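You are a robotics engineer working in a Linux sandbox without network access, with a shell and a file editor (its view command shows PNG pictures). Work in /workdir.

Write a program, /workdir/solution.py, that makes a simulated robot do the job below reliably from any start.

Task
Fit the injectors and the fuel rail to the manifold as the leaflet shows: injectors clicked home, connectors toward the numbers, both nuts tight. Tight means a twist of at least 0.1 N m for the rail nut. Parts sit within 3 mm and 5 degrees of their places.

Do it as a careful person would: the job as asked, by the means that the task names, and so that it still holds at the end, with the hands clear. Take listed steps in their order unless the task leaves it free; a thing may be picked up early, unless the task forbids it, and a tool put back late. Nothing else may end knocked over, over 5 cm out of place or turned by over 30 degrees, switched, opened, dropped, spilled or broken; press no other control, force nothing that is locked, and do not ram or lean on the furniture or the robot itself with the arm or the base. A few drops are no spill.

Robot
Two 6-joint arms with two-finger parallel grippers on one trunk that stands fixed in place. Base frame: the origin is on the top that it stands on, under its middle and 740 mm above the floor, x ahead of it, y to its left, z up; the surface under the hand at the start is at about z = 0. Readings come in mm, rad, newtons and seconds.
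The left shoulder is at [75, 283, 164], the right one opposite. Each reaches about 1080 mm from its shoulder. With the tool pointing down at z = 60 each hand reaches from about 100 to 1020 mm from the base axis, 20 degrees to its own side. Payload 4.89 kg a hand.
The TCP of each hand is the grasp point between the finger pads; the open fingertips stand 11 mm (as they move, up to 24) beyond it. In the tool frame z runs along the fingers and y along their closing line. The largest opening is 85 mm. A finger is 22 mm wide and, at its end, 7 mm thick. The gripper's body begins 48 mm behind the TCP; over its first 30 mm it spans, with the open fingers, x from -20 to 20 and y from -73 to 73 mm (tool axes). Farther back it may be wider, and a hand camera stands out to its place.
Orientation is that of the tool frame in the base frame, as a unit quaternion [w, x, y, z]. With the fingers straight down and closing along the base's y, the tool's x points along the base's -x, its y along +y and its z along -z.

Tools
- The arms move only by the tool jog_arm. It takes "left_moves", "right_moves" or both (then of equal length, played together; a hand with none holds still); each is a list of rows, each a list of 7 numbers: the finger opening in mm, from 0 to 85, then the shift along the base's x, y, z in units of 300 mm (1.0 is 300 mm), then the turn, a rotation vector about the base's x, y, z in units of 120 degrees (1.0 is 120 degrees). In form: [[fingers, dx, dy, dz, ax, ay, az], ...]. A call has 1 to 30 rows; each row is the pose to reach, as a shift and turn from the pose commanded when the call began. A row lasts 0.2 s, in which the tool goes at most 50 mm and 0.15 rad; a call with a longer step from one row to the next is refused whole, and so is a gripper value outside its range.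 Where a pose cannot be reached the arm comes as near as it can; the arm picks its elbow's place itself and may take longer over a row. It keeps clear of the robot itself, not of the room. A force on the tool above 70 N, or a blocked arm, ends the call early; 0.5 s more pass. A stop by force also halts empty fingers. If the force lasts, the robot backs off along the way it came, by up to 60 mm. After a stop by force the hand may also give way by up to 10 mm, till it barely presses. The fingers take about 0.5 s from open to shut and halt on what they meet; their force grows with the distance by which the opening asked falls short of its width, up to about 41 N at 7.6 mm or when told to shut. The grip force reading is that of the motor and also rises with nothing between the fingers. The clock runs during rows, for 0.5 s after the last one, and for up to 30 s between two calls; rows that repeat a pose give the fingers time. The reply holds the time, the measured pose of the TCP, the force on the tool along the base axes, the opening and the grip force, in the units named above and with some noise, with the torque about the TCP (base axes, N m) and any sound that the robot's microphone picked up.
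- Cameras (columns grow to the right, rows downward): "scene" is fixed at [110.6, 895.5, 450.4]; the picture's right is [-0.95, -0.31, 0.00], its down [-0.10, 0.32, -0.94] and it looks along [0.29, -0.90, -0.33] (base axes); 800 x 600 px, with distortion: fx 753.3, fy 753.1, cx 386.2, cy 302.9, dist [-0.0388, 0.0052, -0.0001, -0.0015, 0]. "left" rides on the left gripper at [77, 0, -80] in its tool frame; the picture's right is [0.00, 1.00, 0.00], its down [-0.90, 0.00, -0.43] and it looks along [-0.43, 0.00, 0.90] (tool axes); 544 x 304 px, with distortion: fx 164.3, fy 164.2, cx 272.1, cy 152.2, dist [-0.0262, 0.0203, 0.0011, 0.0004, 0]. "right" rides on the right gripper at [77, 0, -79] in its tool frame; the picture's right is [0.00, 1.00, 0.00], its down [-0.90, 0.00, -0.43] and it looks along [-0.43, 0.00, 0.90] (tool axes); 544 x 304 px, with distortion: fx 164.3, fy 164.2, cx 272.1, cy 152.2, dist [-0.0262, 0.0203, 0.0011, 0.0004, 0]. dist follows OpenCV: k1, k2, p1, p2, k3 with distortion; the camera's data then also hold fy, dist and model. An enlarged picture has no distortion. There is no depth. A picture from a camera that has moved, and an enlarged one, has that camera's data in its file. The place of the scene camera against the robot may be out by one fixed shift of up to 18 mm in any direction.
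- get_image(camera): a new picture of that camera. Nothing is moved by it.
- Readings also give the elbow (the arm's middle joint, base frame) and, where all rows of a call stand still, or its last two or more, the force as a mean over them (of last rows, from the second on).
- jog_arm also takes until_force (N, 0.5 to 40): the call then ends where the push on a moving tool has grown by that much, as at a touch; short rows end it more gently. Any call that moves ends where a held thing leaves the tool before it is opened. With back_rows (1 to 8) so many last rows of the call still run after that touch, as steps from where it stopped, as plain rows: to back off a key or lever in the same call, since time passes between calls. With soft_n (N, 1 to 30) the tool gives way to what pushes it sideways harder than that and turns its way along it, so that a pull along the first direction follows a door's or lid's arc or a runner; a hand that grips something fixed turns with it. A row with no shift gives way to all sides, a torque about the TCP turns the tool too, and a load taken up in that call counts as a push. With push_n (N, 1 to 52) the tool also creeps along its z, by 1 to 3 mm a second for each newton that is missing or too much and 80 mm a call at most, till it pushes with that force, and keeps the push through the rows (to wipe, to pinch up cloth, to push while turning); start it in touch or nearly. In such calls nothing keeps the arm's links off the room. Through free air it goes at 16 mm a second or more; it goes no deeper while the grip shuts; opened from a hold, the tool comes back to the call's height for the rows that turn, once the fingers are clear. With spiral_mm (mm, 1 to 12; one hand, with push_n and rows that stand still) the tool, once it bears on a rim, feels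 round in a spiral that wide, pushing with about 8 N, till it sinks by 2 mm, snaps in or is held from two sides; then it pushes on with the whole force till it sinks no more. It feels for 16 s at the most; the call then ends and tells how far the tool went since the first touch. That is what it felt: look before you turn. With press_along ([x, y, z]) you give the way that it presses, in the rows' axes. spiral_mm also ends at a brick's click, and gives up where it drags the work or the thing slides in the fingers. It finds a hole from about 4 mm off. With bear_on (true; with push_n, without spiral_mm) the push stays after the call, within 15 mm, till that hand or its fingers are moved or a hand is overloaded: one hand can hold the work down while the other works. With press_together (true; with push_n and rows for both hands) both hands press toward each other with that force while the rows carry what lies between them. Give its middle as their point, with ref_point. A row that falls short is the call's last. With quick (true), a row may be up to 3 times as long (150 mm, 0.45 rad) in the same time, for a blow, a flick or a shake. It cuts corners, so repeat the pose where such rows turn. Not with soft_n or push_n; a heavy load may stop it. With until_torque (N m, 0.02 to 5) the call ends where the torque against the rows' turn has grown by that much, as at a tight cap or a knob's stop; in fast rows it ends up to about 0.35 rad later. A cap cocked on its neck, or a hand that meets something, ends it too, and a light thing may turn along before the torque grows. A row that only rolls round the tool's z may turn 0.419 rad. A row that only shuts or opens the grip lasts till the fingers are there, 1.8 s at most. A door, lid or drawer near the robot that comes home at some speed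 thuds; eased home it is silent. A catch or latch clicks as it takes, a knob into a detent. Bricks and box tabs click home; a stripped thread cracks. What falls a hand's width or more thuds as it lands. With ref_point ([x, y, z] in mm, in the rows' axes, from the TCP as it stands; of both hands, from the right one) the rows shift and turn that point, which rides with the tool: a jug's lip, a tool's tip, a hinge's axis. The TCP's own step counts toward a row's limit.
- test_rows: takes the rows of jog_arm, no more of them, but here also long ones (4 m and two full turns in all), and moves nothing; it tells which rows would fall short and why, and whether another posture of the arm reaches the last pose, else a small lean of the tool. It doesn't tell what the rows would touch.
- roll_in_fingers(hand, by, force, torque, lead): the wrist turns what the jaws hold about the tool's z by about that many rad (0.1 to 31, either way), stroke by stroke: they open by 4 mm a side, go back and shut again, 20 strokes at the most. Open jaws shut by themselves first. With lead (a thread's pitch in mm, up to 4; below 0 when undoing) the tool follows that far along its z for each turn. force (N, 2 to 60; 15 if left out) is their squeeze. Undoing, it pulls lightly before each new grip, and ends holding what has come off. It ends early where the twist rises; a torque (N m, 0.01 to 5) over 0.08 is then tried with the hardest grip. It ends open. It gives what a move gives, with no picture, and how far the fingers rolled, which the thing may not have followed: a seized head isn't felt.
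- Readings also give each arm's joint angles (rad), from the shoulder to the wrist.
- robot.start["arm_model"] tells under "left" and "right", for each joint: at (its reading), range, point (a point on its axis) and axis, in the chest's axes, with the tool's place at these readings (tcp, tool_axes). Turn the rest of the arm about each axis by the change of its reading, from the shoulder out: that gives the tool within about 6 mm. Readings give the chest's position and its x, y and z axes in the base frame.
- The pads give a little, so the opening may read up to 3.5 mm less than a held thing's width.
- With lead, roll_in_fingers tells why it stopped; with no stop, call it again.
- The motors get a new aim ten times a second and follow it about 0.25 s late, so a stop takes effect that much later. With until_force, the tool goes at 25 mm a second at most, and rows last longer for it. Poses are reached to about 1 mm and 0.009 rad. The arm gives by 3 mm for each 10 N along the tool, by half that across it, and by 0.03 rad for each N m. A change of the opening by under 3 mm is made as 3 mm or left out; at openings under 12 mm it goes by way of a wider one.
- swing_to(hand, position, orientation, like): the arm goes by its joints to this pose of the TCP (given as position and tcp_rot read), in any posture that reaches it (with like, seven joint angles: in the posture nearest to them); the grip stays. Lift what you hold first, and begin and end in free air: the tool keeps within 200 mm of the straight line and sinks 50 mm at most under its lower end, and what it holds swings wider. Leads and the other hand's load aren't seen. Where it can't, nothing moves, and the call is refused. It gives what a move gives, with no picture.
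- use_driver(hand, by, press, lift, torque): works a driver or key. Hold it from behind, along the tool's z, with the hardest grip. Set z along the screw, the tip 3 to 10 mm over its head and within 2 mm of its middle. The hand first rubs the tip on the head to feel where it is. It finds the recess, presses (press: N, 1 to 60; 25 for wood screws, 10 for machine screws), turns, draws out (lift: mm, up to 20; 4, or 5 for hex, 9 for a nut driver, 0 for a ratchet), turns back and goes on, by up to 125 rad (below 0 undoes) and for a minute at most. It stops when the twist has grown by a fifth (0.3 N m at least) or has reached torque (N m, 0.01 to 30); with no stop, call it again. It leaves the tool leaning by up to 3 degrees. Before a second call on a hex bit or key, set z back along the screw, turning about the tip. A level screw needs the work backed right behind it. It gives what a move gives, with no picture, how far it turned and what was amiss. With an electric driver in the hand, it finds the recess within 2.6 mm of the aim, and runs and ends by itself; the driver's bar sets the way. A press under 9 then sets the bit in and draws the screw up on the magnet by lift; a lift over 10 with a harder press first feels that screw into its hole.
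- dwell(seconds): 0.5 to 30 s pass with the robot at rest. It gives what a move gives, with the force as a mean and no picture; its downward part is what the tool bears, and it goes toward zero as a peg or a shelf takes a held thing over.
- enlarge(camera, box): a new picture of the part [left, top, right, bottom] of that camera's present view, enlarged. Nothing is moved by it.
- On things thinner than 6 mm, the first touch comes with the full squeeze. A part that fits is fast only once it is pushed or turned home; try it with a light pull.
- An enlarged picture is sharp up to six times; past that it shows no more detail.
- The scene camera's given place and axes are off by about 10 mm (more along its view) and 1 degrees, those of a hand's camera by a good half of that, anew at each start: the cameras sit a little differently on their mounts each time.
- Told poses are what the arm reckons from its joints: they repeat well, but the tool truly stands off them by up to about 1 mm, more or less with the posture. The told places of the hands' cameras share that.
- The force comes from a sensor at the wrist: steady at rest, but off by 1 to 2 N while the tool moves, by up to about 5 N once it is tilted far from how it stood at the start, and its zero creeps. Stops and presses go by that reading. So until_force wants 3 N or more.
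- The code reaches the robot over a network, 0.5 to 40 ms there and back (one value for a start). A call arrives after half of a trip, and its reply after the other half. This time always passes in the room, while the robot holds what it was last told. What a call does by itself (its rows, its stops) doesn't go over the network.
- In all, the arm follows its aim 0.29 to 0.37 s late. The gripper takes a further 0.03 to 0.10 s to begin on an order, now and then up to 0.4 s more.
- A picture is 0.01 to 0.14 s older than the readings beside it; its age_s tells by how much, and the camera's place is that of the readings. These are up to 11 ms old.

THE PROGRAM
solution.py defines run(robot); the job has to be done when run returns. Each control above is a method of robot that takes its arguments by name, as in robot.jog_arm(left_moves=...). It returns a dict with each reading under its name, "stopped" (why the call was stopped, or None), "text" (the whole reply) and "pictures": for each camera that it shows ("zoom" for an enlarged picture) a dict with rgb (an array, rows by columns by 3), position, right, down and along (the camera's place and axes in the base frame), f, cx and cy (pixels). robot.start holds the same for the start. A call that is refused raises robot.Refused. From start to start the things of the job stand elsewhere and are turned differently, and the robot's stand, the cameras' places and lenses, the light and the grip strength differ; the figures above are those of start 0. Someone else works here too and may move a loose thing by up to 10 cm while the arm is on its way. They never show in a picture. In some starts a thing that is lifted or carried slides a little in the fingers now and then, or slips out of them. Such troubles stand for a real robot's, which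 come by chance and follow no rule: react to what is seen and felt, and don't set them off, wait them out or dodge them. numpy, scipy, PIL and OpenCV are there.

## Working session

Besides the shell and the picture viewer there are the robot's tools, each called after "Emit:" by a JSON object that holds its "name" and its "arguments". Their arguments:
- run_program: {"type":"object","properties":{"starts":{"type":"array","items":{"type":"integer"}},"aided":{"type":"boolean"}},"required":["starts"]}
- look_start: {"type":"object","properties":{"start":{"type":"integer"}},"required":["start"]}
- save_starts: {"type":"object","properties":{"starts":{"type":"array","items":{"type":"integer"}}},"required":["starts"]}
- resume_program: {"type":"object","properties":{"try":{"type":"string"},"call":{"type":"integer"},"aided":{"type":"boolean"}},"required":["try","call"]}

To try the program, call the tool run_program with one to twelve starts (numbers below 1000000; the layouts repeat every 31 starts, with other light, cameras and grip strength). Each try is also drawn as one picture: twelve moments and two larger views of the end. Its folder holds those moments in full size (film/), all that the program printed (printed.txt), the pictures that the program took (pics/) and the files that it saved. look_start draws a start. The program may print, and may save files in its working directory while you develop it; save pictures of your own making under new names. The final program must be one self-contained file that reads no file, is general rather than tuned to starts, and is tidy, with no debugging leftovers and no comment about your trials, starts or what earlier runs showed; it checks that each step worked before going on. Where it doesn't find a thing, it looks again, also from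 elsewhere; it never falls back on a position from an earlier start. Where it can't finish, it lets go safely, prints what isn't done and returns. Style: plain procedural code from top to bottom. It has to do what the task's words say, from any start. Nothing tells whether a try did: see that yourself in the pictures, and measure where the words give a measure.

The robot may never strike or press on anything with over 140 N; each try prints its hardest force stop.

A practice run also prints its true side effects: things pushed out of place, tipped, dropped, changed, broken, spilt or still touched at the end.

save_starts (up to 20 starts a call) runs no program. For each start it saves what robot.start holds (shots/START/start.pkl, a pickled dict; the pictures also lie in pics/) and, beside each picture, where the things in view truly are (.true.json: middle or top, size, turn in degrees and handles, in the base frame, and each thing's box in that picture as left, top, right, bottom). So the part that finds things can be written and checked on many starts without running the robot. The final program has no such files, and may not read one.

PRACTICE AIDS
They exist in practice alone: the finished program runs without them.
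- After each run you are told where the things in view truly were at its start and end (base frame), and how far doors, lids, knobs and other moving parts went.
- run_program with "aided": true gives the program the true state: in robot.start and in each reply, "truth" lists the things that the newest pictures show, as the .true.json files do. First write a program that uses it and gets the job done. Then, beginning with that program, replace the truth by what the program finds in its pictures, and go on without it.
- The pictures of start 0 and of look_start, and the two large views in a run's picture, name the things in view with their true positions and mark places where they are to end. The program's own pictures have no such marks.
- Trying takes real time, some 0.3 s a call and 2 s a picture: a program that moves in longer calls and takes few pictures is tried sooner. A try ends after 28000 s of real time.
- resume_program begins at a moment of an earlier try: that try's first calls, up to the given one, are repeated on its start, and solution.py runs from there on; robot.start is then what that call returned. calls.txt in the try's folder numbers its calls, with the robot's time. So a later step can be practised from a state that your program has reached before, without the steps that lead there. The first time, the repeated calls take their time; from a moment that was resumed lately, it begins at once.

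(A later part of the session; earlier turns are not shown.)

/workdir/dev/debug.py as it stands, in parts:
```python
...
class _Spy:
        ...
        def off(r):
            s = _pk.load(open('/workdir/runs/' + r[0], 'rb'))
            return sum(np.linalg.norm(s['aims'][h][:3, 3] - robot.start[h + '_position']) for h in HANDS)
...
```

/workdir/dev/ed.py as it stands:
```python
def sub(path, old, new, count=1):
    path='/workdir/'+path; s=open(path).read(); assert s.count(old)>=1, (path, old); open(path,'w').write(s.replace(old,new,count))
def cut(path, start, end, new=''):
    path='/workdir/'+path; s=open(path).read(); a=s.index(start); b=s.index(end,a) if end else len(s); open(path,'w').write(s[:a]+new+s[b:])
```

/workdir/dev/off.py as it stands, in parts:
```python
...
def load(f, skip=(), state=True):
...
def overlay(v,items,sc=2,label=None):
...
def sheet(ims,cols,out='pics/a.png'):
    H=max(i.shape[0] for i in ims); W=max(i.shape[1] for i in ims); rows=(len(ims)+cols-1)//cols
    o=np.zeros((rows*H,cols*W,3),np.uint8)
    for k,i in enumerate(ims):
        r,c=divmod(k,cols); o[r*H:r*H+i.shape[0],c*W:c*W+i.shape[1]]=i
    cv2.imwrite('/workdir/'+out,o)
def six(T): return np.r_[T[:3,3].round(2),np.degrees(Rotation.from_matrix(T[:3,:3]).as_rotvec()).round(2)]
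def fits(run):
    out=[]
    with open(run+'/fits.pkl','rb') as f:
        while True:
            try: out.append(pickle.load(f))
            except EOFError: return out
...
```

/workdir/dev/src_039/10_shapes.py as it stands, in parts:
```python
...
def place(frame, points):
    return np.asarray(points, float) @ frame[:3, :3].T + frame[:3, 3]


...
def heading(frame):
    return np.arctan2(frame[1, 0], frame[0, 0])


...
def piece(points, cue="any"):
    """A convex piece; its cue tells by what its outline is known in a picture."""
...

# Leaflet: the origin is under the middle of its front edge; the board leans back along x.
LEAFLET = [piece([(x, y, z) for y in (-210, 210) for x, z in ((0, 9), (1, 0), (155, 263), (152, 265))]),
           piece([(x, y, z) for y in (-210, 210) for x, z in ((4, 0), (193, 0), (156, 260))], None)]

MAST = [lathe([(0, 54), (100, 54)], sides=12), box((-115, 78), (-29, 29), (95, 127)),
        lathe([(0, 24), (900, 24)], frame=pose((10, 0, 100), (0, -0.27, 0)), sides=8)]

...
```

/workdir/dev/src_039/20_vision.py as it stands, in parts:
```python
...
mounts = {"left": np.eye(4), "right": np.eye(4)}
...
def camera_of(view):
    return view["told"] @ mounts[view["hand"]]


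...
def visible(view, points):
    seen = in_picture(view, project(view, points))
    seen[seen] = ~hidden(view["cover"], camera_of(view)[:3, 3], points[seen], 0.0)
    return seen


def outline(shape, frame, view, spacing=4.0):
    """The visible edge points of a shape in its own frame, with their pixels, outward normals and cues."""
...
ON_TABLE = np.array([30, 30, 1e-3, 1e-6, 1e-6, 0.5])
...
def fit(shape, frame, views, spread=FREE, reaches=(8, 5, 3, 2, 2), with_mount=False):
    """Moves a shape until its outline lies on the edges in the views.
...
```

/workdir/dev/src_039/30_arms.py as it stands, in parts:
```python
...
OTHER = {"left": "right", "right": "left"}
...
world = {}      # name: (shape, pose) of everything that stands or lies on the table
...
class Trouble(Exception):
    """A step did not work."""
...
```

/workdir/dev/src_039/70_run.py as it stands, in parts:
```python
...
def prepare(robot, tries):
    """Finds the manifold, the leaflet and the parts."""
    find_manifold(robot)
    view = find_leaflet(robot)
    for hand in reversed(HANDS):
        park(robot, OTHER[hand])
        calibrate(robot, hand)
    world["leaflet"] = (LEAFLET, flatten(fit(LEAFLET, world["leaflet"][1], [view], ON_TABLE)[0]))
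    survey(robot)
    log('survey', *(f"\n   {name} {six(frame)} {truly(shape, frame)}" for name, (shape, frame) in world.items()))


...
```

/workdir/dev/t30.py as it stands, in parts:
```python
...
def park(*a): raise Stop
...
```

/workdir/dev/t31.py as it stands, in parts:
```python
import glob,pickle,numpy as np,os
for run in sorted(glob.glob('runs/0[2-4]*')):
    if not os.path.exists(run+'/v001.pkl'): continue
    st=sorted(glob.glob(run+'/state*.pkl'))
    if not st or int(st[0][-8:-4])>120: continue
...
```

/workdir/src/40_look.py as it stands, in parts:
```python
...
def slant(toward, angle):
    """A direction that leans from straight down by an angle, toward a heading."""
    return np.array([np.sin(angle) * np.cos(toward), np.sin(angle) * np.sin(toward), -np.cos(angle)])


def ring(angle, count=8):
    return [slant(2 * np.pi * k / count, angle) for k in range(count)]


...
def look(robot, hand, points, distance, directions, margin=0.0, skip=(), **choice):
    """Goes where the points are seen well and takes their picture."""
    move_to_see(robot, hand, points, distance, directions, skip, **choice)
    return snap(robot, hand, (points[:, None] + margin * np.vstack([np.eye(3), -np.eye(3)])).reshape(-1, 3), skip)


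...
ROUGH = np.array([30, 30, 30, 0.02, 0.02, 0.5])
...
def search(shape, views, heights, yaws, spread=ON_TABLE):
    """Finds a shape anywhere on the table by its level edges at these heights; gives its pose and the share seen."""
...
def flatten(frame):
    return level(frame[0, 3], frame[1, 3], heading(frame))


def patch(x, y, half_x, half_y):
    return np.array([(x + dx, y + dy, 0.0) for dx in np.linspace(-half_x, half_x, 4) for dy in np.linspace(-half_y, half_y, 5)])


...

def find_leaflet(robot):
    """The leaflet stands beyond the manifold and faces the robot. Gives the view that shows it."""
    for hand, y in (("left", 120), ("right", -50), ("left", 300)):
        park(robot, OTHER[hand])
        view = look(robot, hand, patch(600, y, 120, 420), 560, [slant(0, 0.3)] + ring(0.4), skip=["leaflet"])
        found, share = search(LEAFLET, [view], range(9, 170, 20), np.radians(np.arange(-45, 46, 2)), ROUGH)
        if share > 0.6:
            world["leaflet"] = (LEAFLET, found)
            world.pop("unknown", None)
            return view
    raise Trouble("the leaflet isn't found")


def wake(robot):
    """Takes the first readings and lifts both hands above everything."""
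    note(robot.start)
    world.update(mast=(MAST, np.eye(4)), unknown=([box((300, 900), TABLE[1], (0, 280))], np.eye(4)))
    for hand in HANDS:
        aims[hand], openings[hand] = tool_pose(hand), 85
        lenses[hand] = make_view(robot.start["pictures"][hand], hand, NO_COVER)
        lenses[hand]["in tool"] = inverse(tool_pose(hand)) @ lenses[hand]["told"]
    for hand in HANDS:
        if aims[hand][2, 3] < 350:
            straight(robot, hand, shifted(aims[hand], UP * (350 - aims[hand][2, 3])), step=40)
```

```bash
cd /workdir; cat > dev/t32.py <<'E'
exec(open('/workdir/dev/off.py').read())
ims=[]
for r in sys.argv[1:]:
    run='runs/'+r; F=[f for f in fits(run) if f[0]=='LEAFLET']
    v=load(f'{run}/v{F[0][1][0]:03d}.pkl',['leaflet'])
    print(r, six(camera_of(v)).round())
    for f in F[:9]:
        mounts.update(f[5]); print('  ',six(f[2]).round(),six(f[3]).round(1),round(f[4],2),len(outline(LEAFLET,f[3],v)[0]))
    ims.append(overlay(v,[(LEAFLET,F[min(7,len(F)-1)][3])],1.4,r))
sheet(ims,2)
E
python3 dev/t32.py 044_start48 044_start46 044_start50 039_start37
```

```text
044_start48 [435. 121. 536. 109. 109.  32.]
   [559. -30.   0.   0.   0.  -1.] [559.7 -29.8   6.6  -0.4  -0.1  -0.7] 0.66 120
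   [559. -72.   0.   0.   0.  -1.] [560.7 -78.6   0.3  -0.1  -0.   -0.6] 0.6 102
   [562.   9.   0.   0.   0.  -1.] [560.6   8.1   4.6   0.2  -0.4  -0.6] 0.53 128
   [ 559. -123.    0.    0.    0.    1.] [ 560.3 -122.5    0.3    0.    -0.    -0.6] 0.52 127
   [595. -15.   0.   0.   0. -11.] [597.2 -14.4   2.9  -0.   -0.  -10.9] 0.37 113
   [ 565. -171.    0.    0.    0.    5.] [ 560.3 -172.9   -0.9   -1.2    0.3   -0.7] 0.85 118
   [553. -12.   0.   0.   0. -13.] [552.3  -9.7   0.7  -0.2  -0.  -14.2] 0.38 140
   [ 560. -173.    0.    0.    0.   -1.] [ 551.8 -169.2   -0.     0.    -0.    -1.1] 0.84 118
044_start46 [434. 119. 536. 109. 109.  32.]
   [481. 123.   0.   0.   0.   1.] [478.8 122.9   5.    0.6   0.4   0.4] 0.98 333
   [481.  84.   0.   0.   0.   1.] [479.5  80.6  -0.2  -1.4   0.2   0.4] 0.41 327
   [481. 162.   0.   0.   0.   1.] [478.3 167.6   6.    0.6   0.4   0.4] 0.69 330
   [481. -21.   0.   0.   0.  -1.] [479.6 -22.6   4.2   0.4   0.3   0.3] 0.7 253
   [478. 258.   0.   0.   0.   3.] [479.6 256.   -6.   -0.3   0.1   2.4] 0.43 254
   [481.  45.   0.   0.   0.  -3.] [481.8  39.1   0.2  -0.6   0.5  -0.9] 0.59 317
   [499. 135.   0.   0.   0. -11.] [501.5 134.1  -4.6  -0.    0.1 -10.6] 0.18 298
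   [479. 123.   0.   0.   0.   0.] [481.6 119.1   0.    0.   -0.   -0. ] 0.46 336
044_start50 [435. 120. 535. 109. 109.  32.]
   [526.  96.   0.   0.   0.   1.] [524.3  96.9   1.2  -0.3   0.    0.7] 0.91 284
   [526.  57.   0.   0.   0.   1.] [524.8  60.9   0.8  -0.2   0.4   0.7] 0.62 279
   [526.   0.   0.   0.   0.   1.] [525.3   1.    2.2  -0.3  -0.    0.6] 0.57 267
   [433.  63.   0.   0.   0.  -1.] [432.4  56.    1.   -0.4  -0.4  -0.6] 0.34 317
   [526. 132.   0.   0.   0.   3.] [523.8 140.1   0.   -0.3   0.5   0.7] 0.6 285
   [526. -42.   0.   0.   0.  -3.] [525.8 -48.1   2.4  -0.4   0.    0.6] 0.66 226
   [433. 105.   0.   0.   0.   7.] [432.9 103.9  -1.2  -0.1  -0.    7.5] 0.17 328
   [524.  97.   0.   0.   0.   1.] [524.   98.1  -0.   -0.   -0.    1.1] 0.68 296
   [523. 111.   0.   0.   0.   1.] [524.3 110.3  -0.7  -0.   -0.2   1.1] 0.95 302
039_start37 [434. 120. 535. 109. 109.  32.]
   [445.   9.   0.   0.   0.  -3.] [443.4  11.5  -7.4   0.3   0.6  -3.2] 0.9 274
   [442. -39.   0.   0.   0.  -3.] [440.3 -40.8  -5.2   0.1   0.3  -3.2] 0.81 219
   [445.  48.   0.   0.   0.  -3.] [445.   42.3  -5.   -0.    0.3  -3.3] 0.68 307
   [475.  36.   0.   0.   0. -15.] [478.2  39.3  -3.2  -0.4  -0.2 -16.3] 0.19 278
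   [463.  -6.   0.   0.   0. -15.] [465.5  -4.3  -2.5  -0.1  -0.  -16.2] 0.14 238
   [556. -24.   0.   0.   0. -23.] [556.7 -28.7   0.8   0.    0.1 -22.6] 0.32 125
   [454. -45.   0.   0.   0. -15.] [455.2 -40.   -1.6   0.   -0.  -16. ] 0.13 204
   [443.  12.   0.   0.   0.  -3.] [441.5  15.9  -0.    0.   -0.   -2.7] 0.44 283
```

View /workdir/pics/a.png

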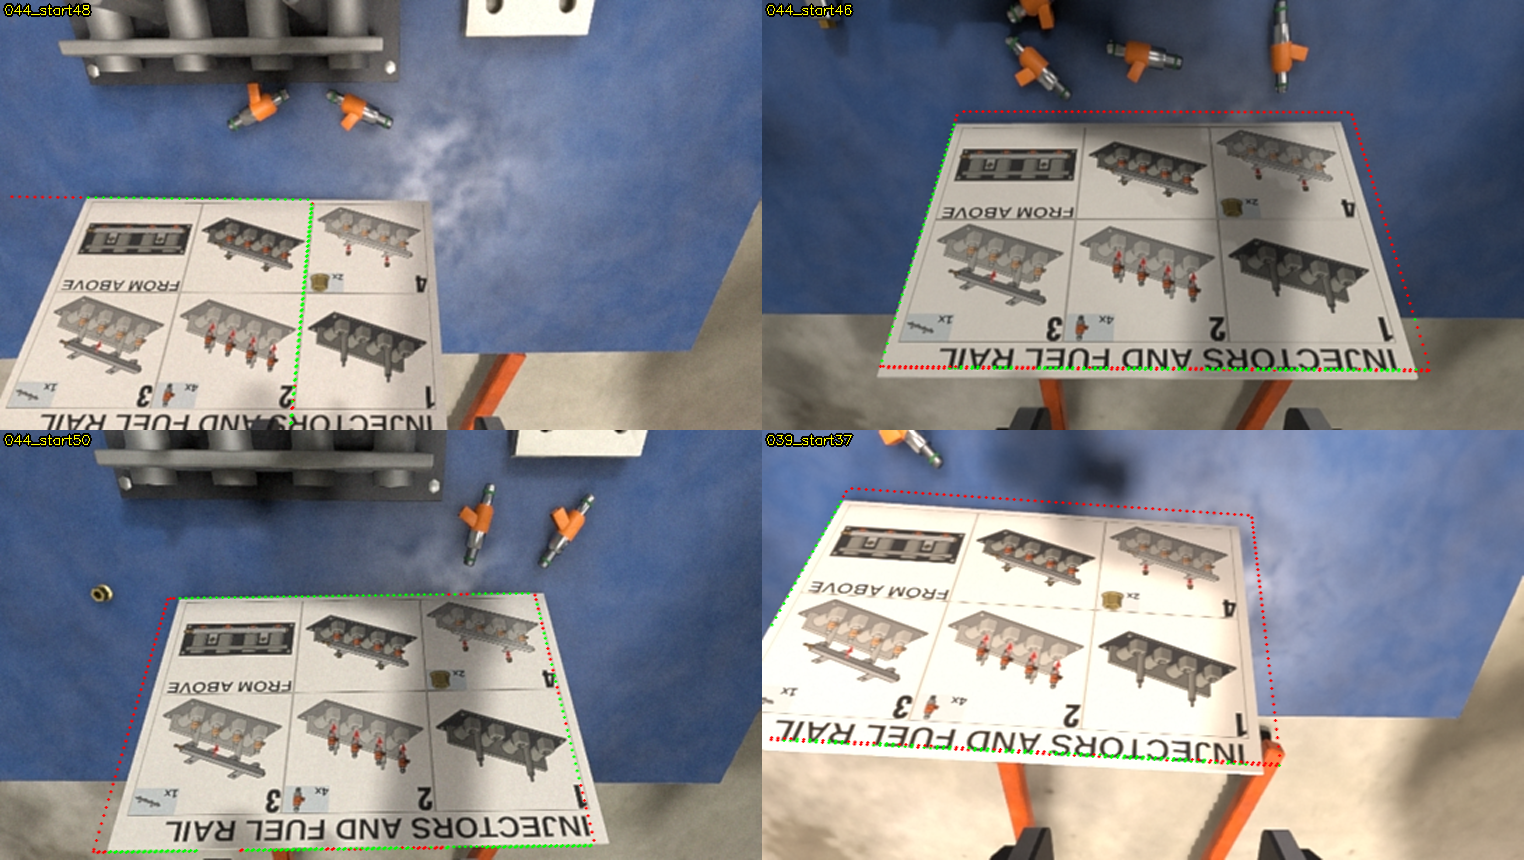

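```bash
cd /workdir; cat > dev/t33.py <<'E'
exec(open('/workdir/dev/off.py').read())
run='runs/044_start48'; F=[f for f in fits(run) if f[0]=='LEAFLET']
v=load(f'{run}/v{F[0][1][0]:03d}.pkl',['leaflet'])
ims=[]
for k in (0,2):
    mounts.update(F[k][5]); ims.append(overlay(v,[(LEAFLET,F[k][3])],1.4,str(len(outline(LEAFLET,F[k][3],v)[0]))))
print(v['size'],v['f'])
sheet(ims,2)
E
python3 dev/t33.py
```

```text
[544 307] 304.8
```

View /workdir/pics/a.png

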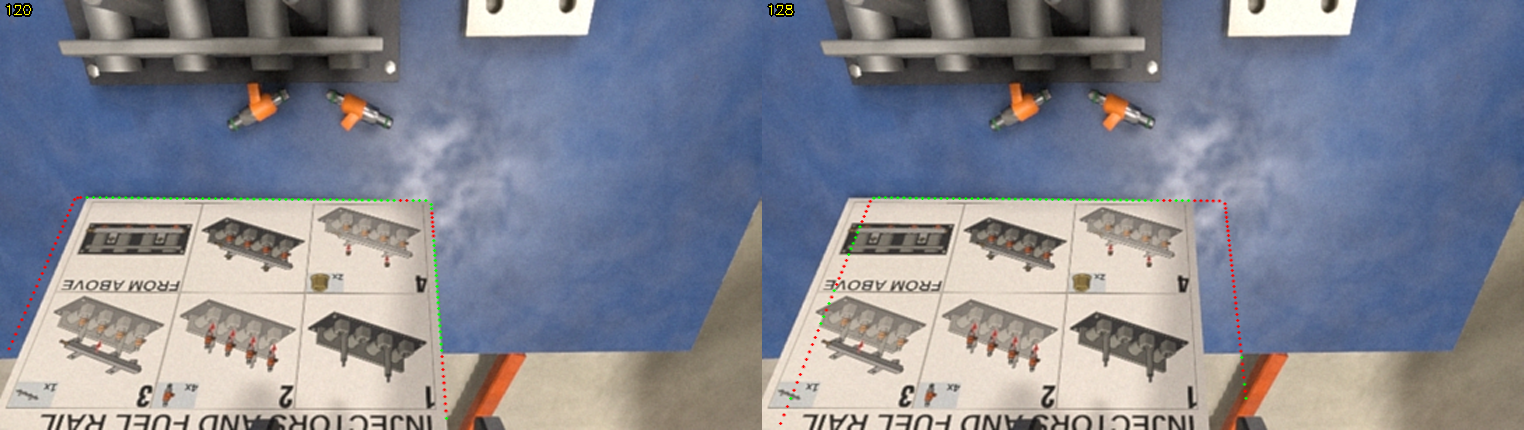

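```bash
cd /workdir; cat > dev/t34.py <<'E'
exec(open('/workdir/dev/off.py').read())
from multiprocessing import Pool
def one(run):
    if not os.path.exists(run+'/v001.pkl'): return ''
    st=sorted(glob.glob(run+'/state*.pkl'))
    if not st or int(st[0][-8:-4])>120: return ''
    F=[f for f in fits(run) if f[0]=='LEAFLET']
    if not F: return ''
    v=load(f'{run}/v{F[0][1][0]:03d}.pkl',['leaflet']); mounts.update(pickle.load(open(st[0],'rb'))['mounts'])
    T=[t for t in v['z']['truth'] if 'leaflet' in t['name']][0]
    L,s=search(LEAFLET,[v],range(9,170,20),np.radians(np.arange(-45,46,2)),ROUGH)
    d=(np.linalg.inv(L)@np.r_[T['centre'],1])[:2]-(96,0); a=T['yaw']+90-np.degrees(heading(L))
    return f"{run[5:].replace('_start',':')} {d.round().astype(int)} {a:.0f} {s:.2f}; "
with Pool(6) as p: print(''.join(p.map(one,sorted(glob.glob('runs/0[2-4]*')))))
E
nproc; time OMP_NUM_THREADS=1 python3 dev/t34.py
```

```text
2
023:10 [0 0] -0 0.94; 023:11 [2 2] -0 0.91; 023:12 [2 0] -0 0.92; 023:13 [0 2] -0 0.95; 023:14 [1 1] 0 0.95; 023:15 [0 0] -0 0.95; 023:16 [1 0] 0 0.95; 023:17 [1 0] 0 0.86; 023:18 [1 0] -0 0.98; 023:6 [-1  0] -0 0.96; 023:7 [1 0] -0 0.87; 023:9 [ 1 -1] 0 0.93; 025:1 [1 0] 0 0.92; 025:11 [2 2] -0 0.92; 025:12 [ 1 -1] -0 0.93; 025:16 [1 0] 0 0.95; 025:18 [1 1] -0 0.97; 025:2 [ 0 -1] 0 0.86; 025:3 [-1  0] -0 0.98; 025:4 [ 0 -1] -0 0.92; 036:10 [-1  0] -0 0.94; 036:13 [0 1] -0 0.94; 036:14 [1 1] 0 0.94; 036:5 [0 0] -0 0.90; 036:6 [0 1] -0 0.96; 036:7 [1 0] 0 0.88; 036:8 [ 0 -2] -0 0.88; 036:9 [ 1 -1] 0 0.93; 039:31 [1 2] 0 0.93; 039:32 [1 0] 0 0.95; 039:33 [ 0 -1] 0 0.97; 039:34 [-1  0] 0 0.97; 039:35 [ 0 -1] -0 0.96; 039:36 [0 0] -1 0.95; 039:37 [ 1 -1] -0 0.92; 039:38 [1 1] 0 0.93; 039:39 [ 0 -1] 0 0.92; 039:40 [ 1 -1] 0 0.95; 039:41 [1 0] -0 0.94; 039:42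 [0 0] -0 0.96; 044:43 [1 1] 0 0.98; 044:44 [2 1] -1 0.95; 044:45 [ 0 -1] -0 0.96; 044:46 [ 2 -1] -0 0.98; 044:47 [ 1 -1] 0 0.95; 044:48 [-1 -1] 0 0.88; 044:49 [1 0] -1 0.91; 044:50 [2 0] -0 0.92; 044:62 [1 1] 0 0.96; 044:64 [ 0 -1] 0 0.91; 044:68 [0 1] 0 0.96; 044:69 [1 0] 0 0.89; 
real	0m36.362s
user	1m6.890s
sys	0m2.521s
```

```bash
cd /workdir; python3 - <<'E'
import sys; sys.path.insert(0,'dev')
from ed import *
cut('src/10_shapes.py','# Leaflet: the origin','MAST = ','''# Leaflet: the origin is under the middle of its front edge; the board leans back along x.
LEAFLET, WIDE_LEAFLET = ([piece([(x, y, z) for y in (-half, half) for x, z in ((0, 9), (1, 0), (155, 263), (152, 265))]),
                          piece([(x, y, z) for y in (-half, half) for x, z in ((4, 0), (193, 0), (156, 260))], None)]
                         for half in (210, 400))

''')
cut('src/40_look.py','def find_leaflet(robot):','def wake(robot):','''def find_leaflet(robot, roughly=False):
    """The leaflet stands beyond the manifold and faces the robot. While it is known roughly, it counts as much wider."""
    for hand, y in (("left", 120), ("right", -50), ("left", 300), ("right", 150)):
        park(robot, OTHER[hand])
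        view = look(robot, hand, patch(600, y, 120, 420), 560, [slant(0, 0.3)] + ring(0.4), 60, ["leaflet"])
        found, share = search(LEAFLET, [view], range(9, 170, 20), np.radians(np.arange(-45, 46, 2)), ROUGH)
        both_ends = visible(view, place(found, [(20, -215, 45), (20, 215, 45)])).all()
        if (roughly and share > 0.55) or (both_ends and share > 0.75):
            world["leaflet"] = (WIDE_LEAFLET if roughly else LEAFLET, found)
            world.pop("unknown", None)
            return
    raise Trouble("the leaflet isn't found")


''')
sub('src/70_run.py','''    view = find_leaflet(robot)
''','''    find_leaflet(robot, roughly=True)
''')
sub('src/70_run.py','''    world["leaflet"] = (LEAFLET, flatten(fit(LEAFLET, world["leaflet"][1], [view], ON_TABLE)[0]))
''','''    find_leaflet(robot)
''')
E
for s in 43 44 45 46 47 49 62 64 68 69; do echo "== $s"; n=$(grep -n "INJECT drop NUT" runs/044_start$s/log.txt | tail -1 | cut -d: -f1); tail -n +$n runs/044_start$s/log.txt | grep "TROUBLE\|sweep\|confirm" | sed "s/ t[0-9]* r[0-9]*\]/]/; s/  */ /g; s/TROUBLE the [a-z]* nut the//; s/\(confirm \[ *[^ ]* [^ ]* [^ ]*\)[^]]*\] \([^ ]* [^ ]*\).*T-me \(\[[^]]*\]\).*/\1] \2 \3/" | tail -n +2 | head -12 | tr '\n' ' ' | cut -c1-800; echo; done
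```

```text
== 43
[c293] confirm [ 309.85 -148.11 0.] 0.9 0.91 [ 1.1 -0.9 -0. ] [c296] confirm [ 309.96 -148.32 0.] 0.97 0.95 [ 1. -0.7 -0. ] [c355]  loose nut 15 isn't where it was [c387] confirm [325.24 30.26 16.39] 0.84 0.87 [-0.1 0.7 0.4] [c387] re is no room to grip the loose nut 16 [c417]  loose nut 17 isn't where it was [c447] confirm [324.87 30.35 16.7] 0.78 0.7 [0.3 0.6 0.1] [c447] re is no room to grip the loose nut 18 [c476]  right hand finds no place to look from [c485]  loose nut 19 isn't where it was [c516] confirm [325.54 30.04 15.02] 0.79 0.94 [-0.4 1. 1.8] [c516] re is no room to grip the loose nut 20 

== 44
[c279] confirm [370.49 117.33 16.96] 0.84 0.95 [0.7 0.8 0.1] [c279] re is no room to grip the loose nut 14 [c291] confirm [432.19 -89.55 0.] 0.94 0.98 [ 0.8 0.6 -0. ] [c293] confirm [432.18 -89.52 0.] 0.99 0.99 [ 0.8 0.5 -0. ] [c335] confirm [370.51 117.97 18.31] 0.88 0.84 [ 0.6 0.2 -1.3] [c335] re is no room to grip the loose nut 15 [c346] confirm [370.47 117.15 16.76] 0.93 0.91 [0.7 1. 0.2] [c346] re is no room to grip the loose nut 16 [c357] confirm [370.85 118.09 18.35] 0.94 0.88 [ 0.3 0.1 -1.4] [c357] re is no room to grip the loose nut 17 [c383]  loose nut 20 isn't where it was [c395] confirm [ 383.23 116.2 8.23] 0.82 0.91 [ 1.6 -0.3 6.6] 

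== 45
[c329] confirm [ 407.47 -186.53 -0.] 0.87 0.95 [-0.5 -0.5 0. ] [c331] confirm [ 407.5 -186.53 -0.] 0.95 0.99 [-0.5 -0.5 0. ] [c385] TROUBLE the second nut no nut is found [c406] TROUBLE the second nut no nut is found [c427] TROUBLE the second nut no nut is found [c448] TROUBLE the second nut no nut is found [c470] TROUBLE the second nut no nut is found [c491] TROUBLE the second nut no nut is found [c514] TROUBLE the second nut no nut is found [c535] TROUBLE the second nut no nut is found [c558] TROUBLE the second nut no nut is found [c579] TROUBLE the second nut no nut is found 

== 46
[c442] confirm [267.35 34.87 9.08] 0.97 0.98 [ 0.6 0.1 -1.1] [c442] re is no room to grip the loose nut 20 [c472] confirm [267.74 34.64 8.55] 0.99 0.99 [ 0.3 0.2 -0.5] [c472] re is no room to grip the loose nut 23 [c486] confirm [266.93 34.48 9.5] 0.97 0.98 [ 1. 0.5 -1.5] [c486] re is no room to grip the loose nut 24 [c496]  right hand finds no place to look from [c503] confirm [ 273.99 38.98 8.16] 0.52 0.59 [-0.6 0.5 7.1] [c503] re is no room to grip the loose nut 25 [c531] confirm [267.32 34.53 8.84] 0.97 0.95 [ 0.6 0.5 -0.8] [c531] re is no room to grip the loose nut 27 [c540]  loose nut 28 isn't where it was 

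== 47
[c426] confirm [ 389.04 58.89 46.51] 0.74 0.86 [ 0.4 -1.2 -0.4] [c426] re is no room to grip the loose nut 21 [c435]  loose nut 5 isn't where it was [c462] TROUBLE the second nut no nut is found [c492] confirm [ 388.58 58.71 46.49] 0.75 0.8 [ 0.8 -1. -0.4] [c492] re is no room to grip the loose nut 23 [c520] confirm [ 389.12 58.74 47.17] 0.82 0.72 [ 0.3 -1. -1.1] [c520] re is no room to grip the loose nut 24 [c531] confirm [ 389.1 58.74 47.2] 0.77 0.73 [ 0.4 -1. -1.2] [c531] re is no room to grip the loose nut 25 [c558] confirm [ 388.91 58.94 47.57] 0.83 0.92 [ 0.5 -1.2 -1.5] [c558] re is no room to grip the loose nut 26 

== 49
[c432] TROUBLE the second nut no nut is found [c453] TROUBLE the second nut no nut is found [c475] TROUBLE the second nut no nut is found [c496] TROUBLE the second nut no nut is found [c520]  loose nut 22 isn't where it was [c543] TROUBLE the second nut no nut is found [c564] TROUBLE the second nut no nut is found [c585] TROUBLE the second nut no nut is found 

== 62
[c298] confirm [ 553.68 -346.04 0.] 0.91 0.99 [-0.7 0. -0. ] [c300] confirm [ 553.77 -345.93 0.] 0.98 0.94 [-0.8 -0.1 -0. ] [c359]  loose nut 15 isn't where it was [c388]  loose nut 16 isn't where it was [c397]  loose nut 17 isn't where it was [c427] confirm [340.9 119.24 5.33] 0.7 0.89 [-1.5 -3.1 2.7] [c427] re is no room to grip the loose nut 18 [c460]  loose nut 19 isn't where it was [c488] confirm [339.35 115.94 8.46] 0.96 1.0 [-0.2 -0. -0.5] [c488] re is no room to grip the loose nut 20 [c520] confirm [338.51 116.46 8.91] 0.95 0.99 [ 0.5 -0.3 -0.9] [c520] re is no room to grip the loose nut 21 

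== 64
[c277]  loose nut 7 isn't where it was [c287]  loose nut 15 isn't where it was [c316] confirm [387.56 -50.36 -0.] 0.76 0.94 [-0.6 -0.6 0. ] [c320] confirm [387.24 -50.31 -0.] 0.9 0.88 [-0.2 -0.7 0. ] [c360] confirm [274.99 126.26 19.9] 0.43 0.31 [ 3.4 0.1 -2.4] [c360]  part has moved [c366] confirm [268.71 121.8 17.43] 0.91 0.83 [ 0.7 0.1 -0. ] [c366] sweep left 50 [-1. 0. -0.] [286.3 119.88 14.04] 0.8 -5 4.71238898038469 [c369] TROUBLE the second nut no clear way for the left arm [c380]  loose nut 19 isn't where it was [c405]  right hand finds no place to look from [c417] confirm [273.94 108.87 15.9] 0.34 0.3 [0.5 4.4 1. ] 

== 68
[c296]  loose nut 15 isn't where it was [c307] confirm [ 280.28 -131.66 57.78] 0.73 1.0 [-0.3 0.5 -0.1] [c307] re is no room to grip the loose nut 16 [c339] confirm [ 166.1 -375.47 0.] 0.85 0.93 [-0.1 -0.5 -0. ] [c342] confirm [ 166.03 -375.6 0.] 0.91 0.79 [-0. -0.4 -0. ] [c383] confirm [ 262.02 -130. 22.02] 0.55 0.0 [12.2 6.8 31.2] [c383]  part has moved [c390]  loose nut 20 isn't where it was [c403] confirm [ 273.96 -118.4 35.32] 0.67 0.49 [ 4.8 -2.1 19. ] [c403] re is no room to grip the loose nut 21 [c433] confirm [ 280.18 -131.12 56.84] 0.69 0.79 [-0.1 0.9 1.4] [c433] re is no room to grip the loose nut 23 

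== 69
[c292] confirm [ 399.01 216. 22.56] 0.81 0.9 [-3.1 0.6 -5.3] [c292] re is no room to grip the loose nut 15 [c303] confirm [473.9 84.3 0.] 0.82 0.92 [-0.9 -0.3 -0. ] [c305] confirm [473.96 84.15 0.] 0.97 1.0 [-1. -0.2 -0. ] [c345] confirm [390.64 223.04 20.17] 0.74 0.78 [-2.4 -0.3 -2.3] [c345] re is no room to grip the loose nut 16 [c357] confirm [ 398.97 216.29 23.91] 0.82 0.78 [-3.1 0.3 -6.9] [c357] re is no room to grip the loose nut 17 [c369] confirm [ 399.13 216.03 22.58] 0.83 0.9 [-3.3 0.6 -5.4] [c369] re is no room to grip the loose nut 18 [c397] confirm [388.64 219.09 32.59] 0.44 0.73 [ -0.1 3.5 -14.3] [c397] re is no room to grip the loose nut 20 
```

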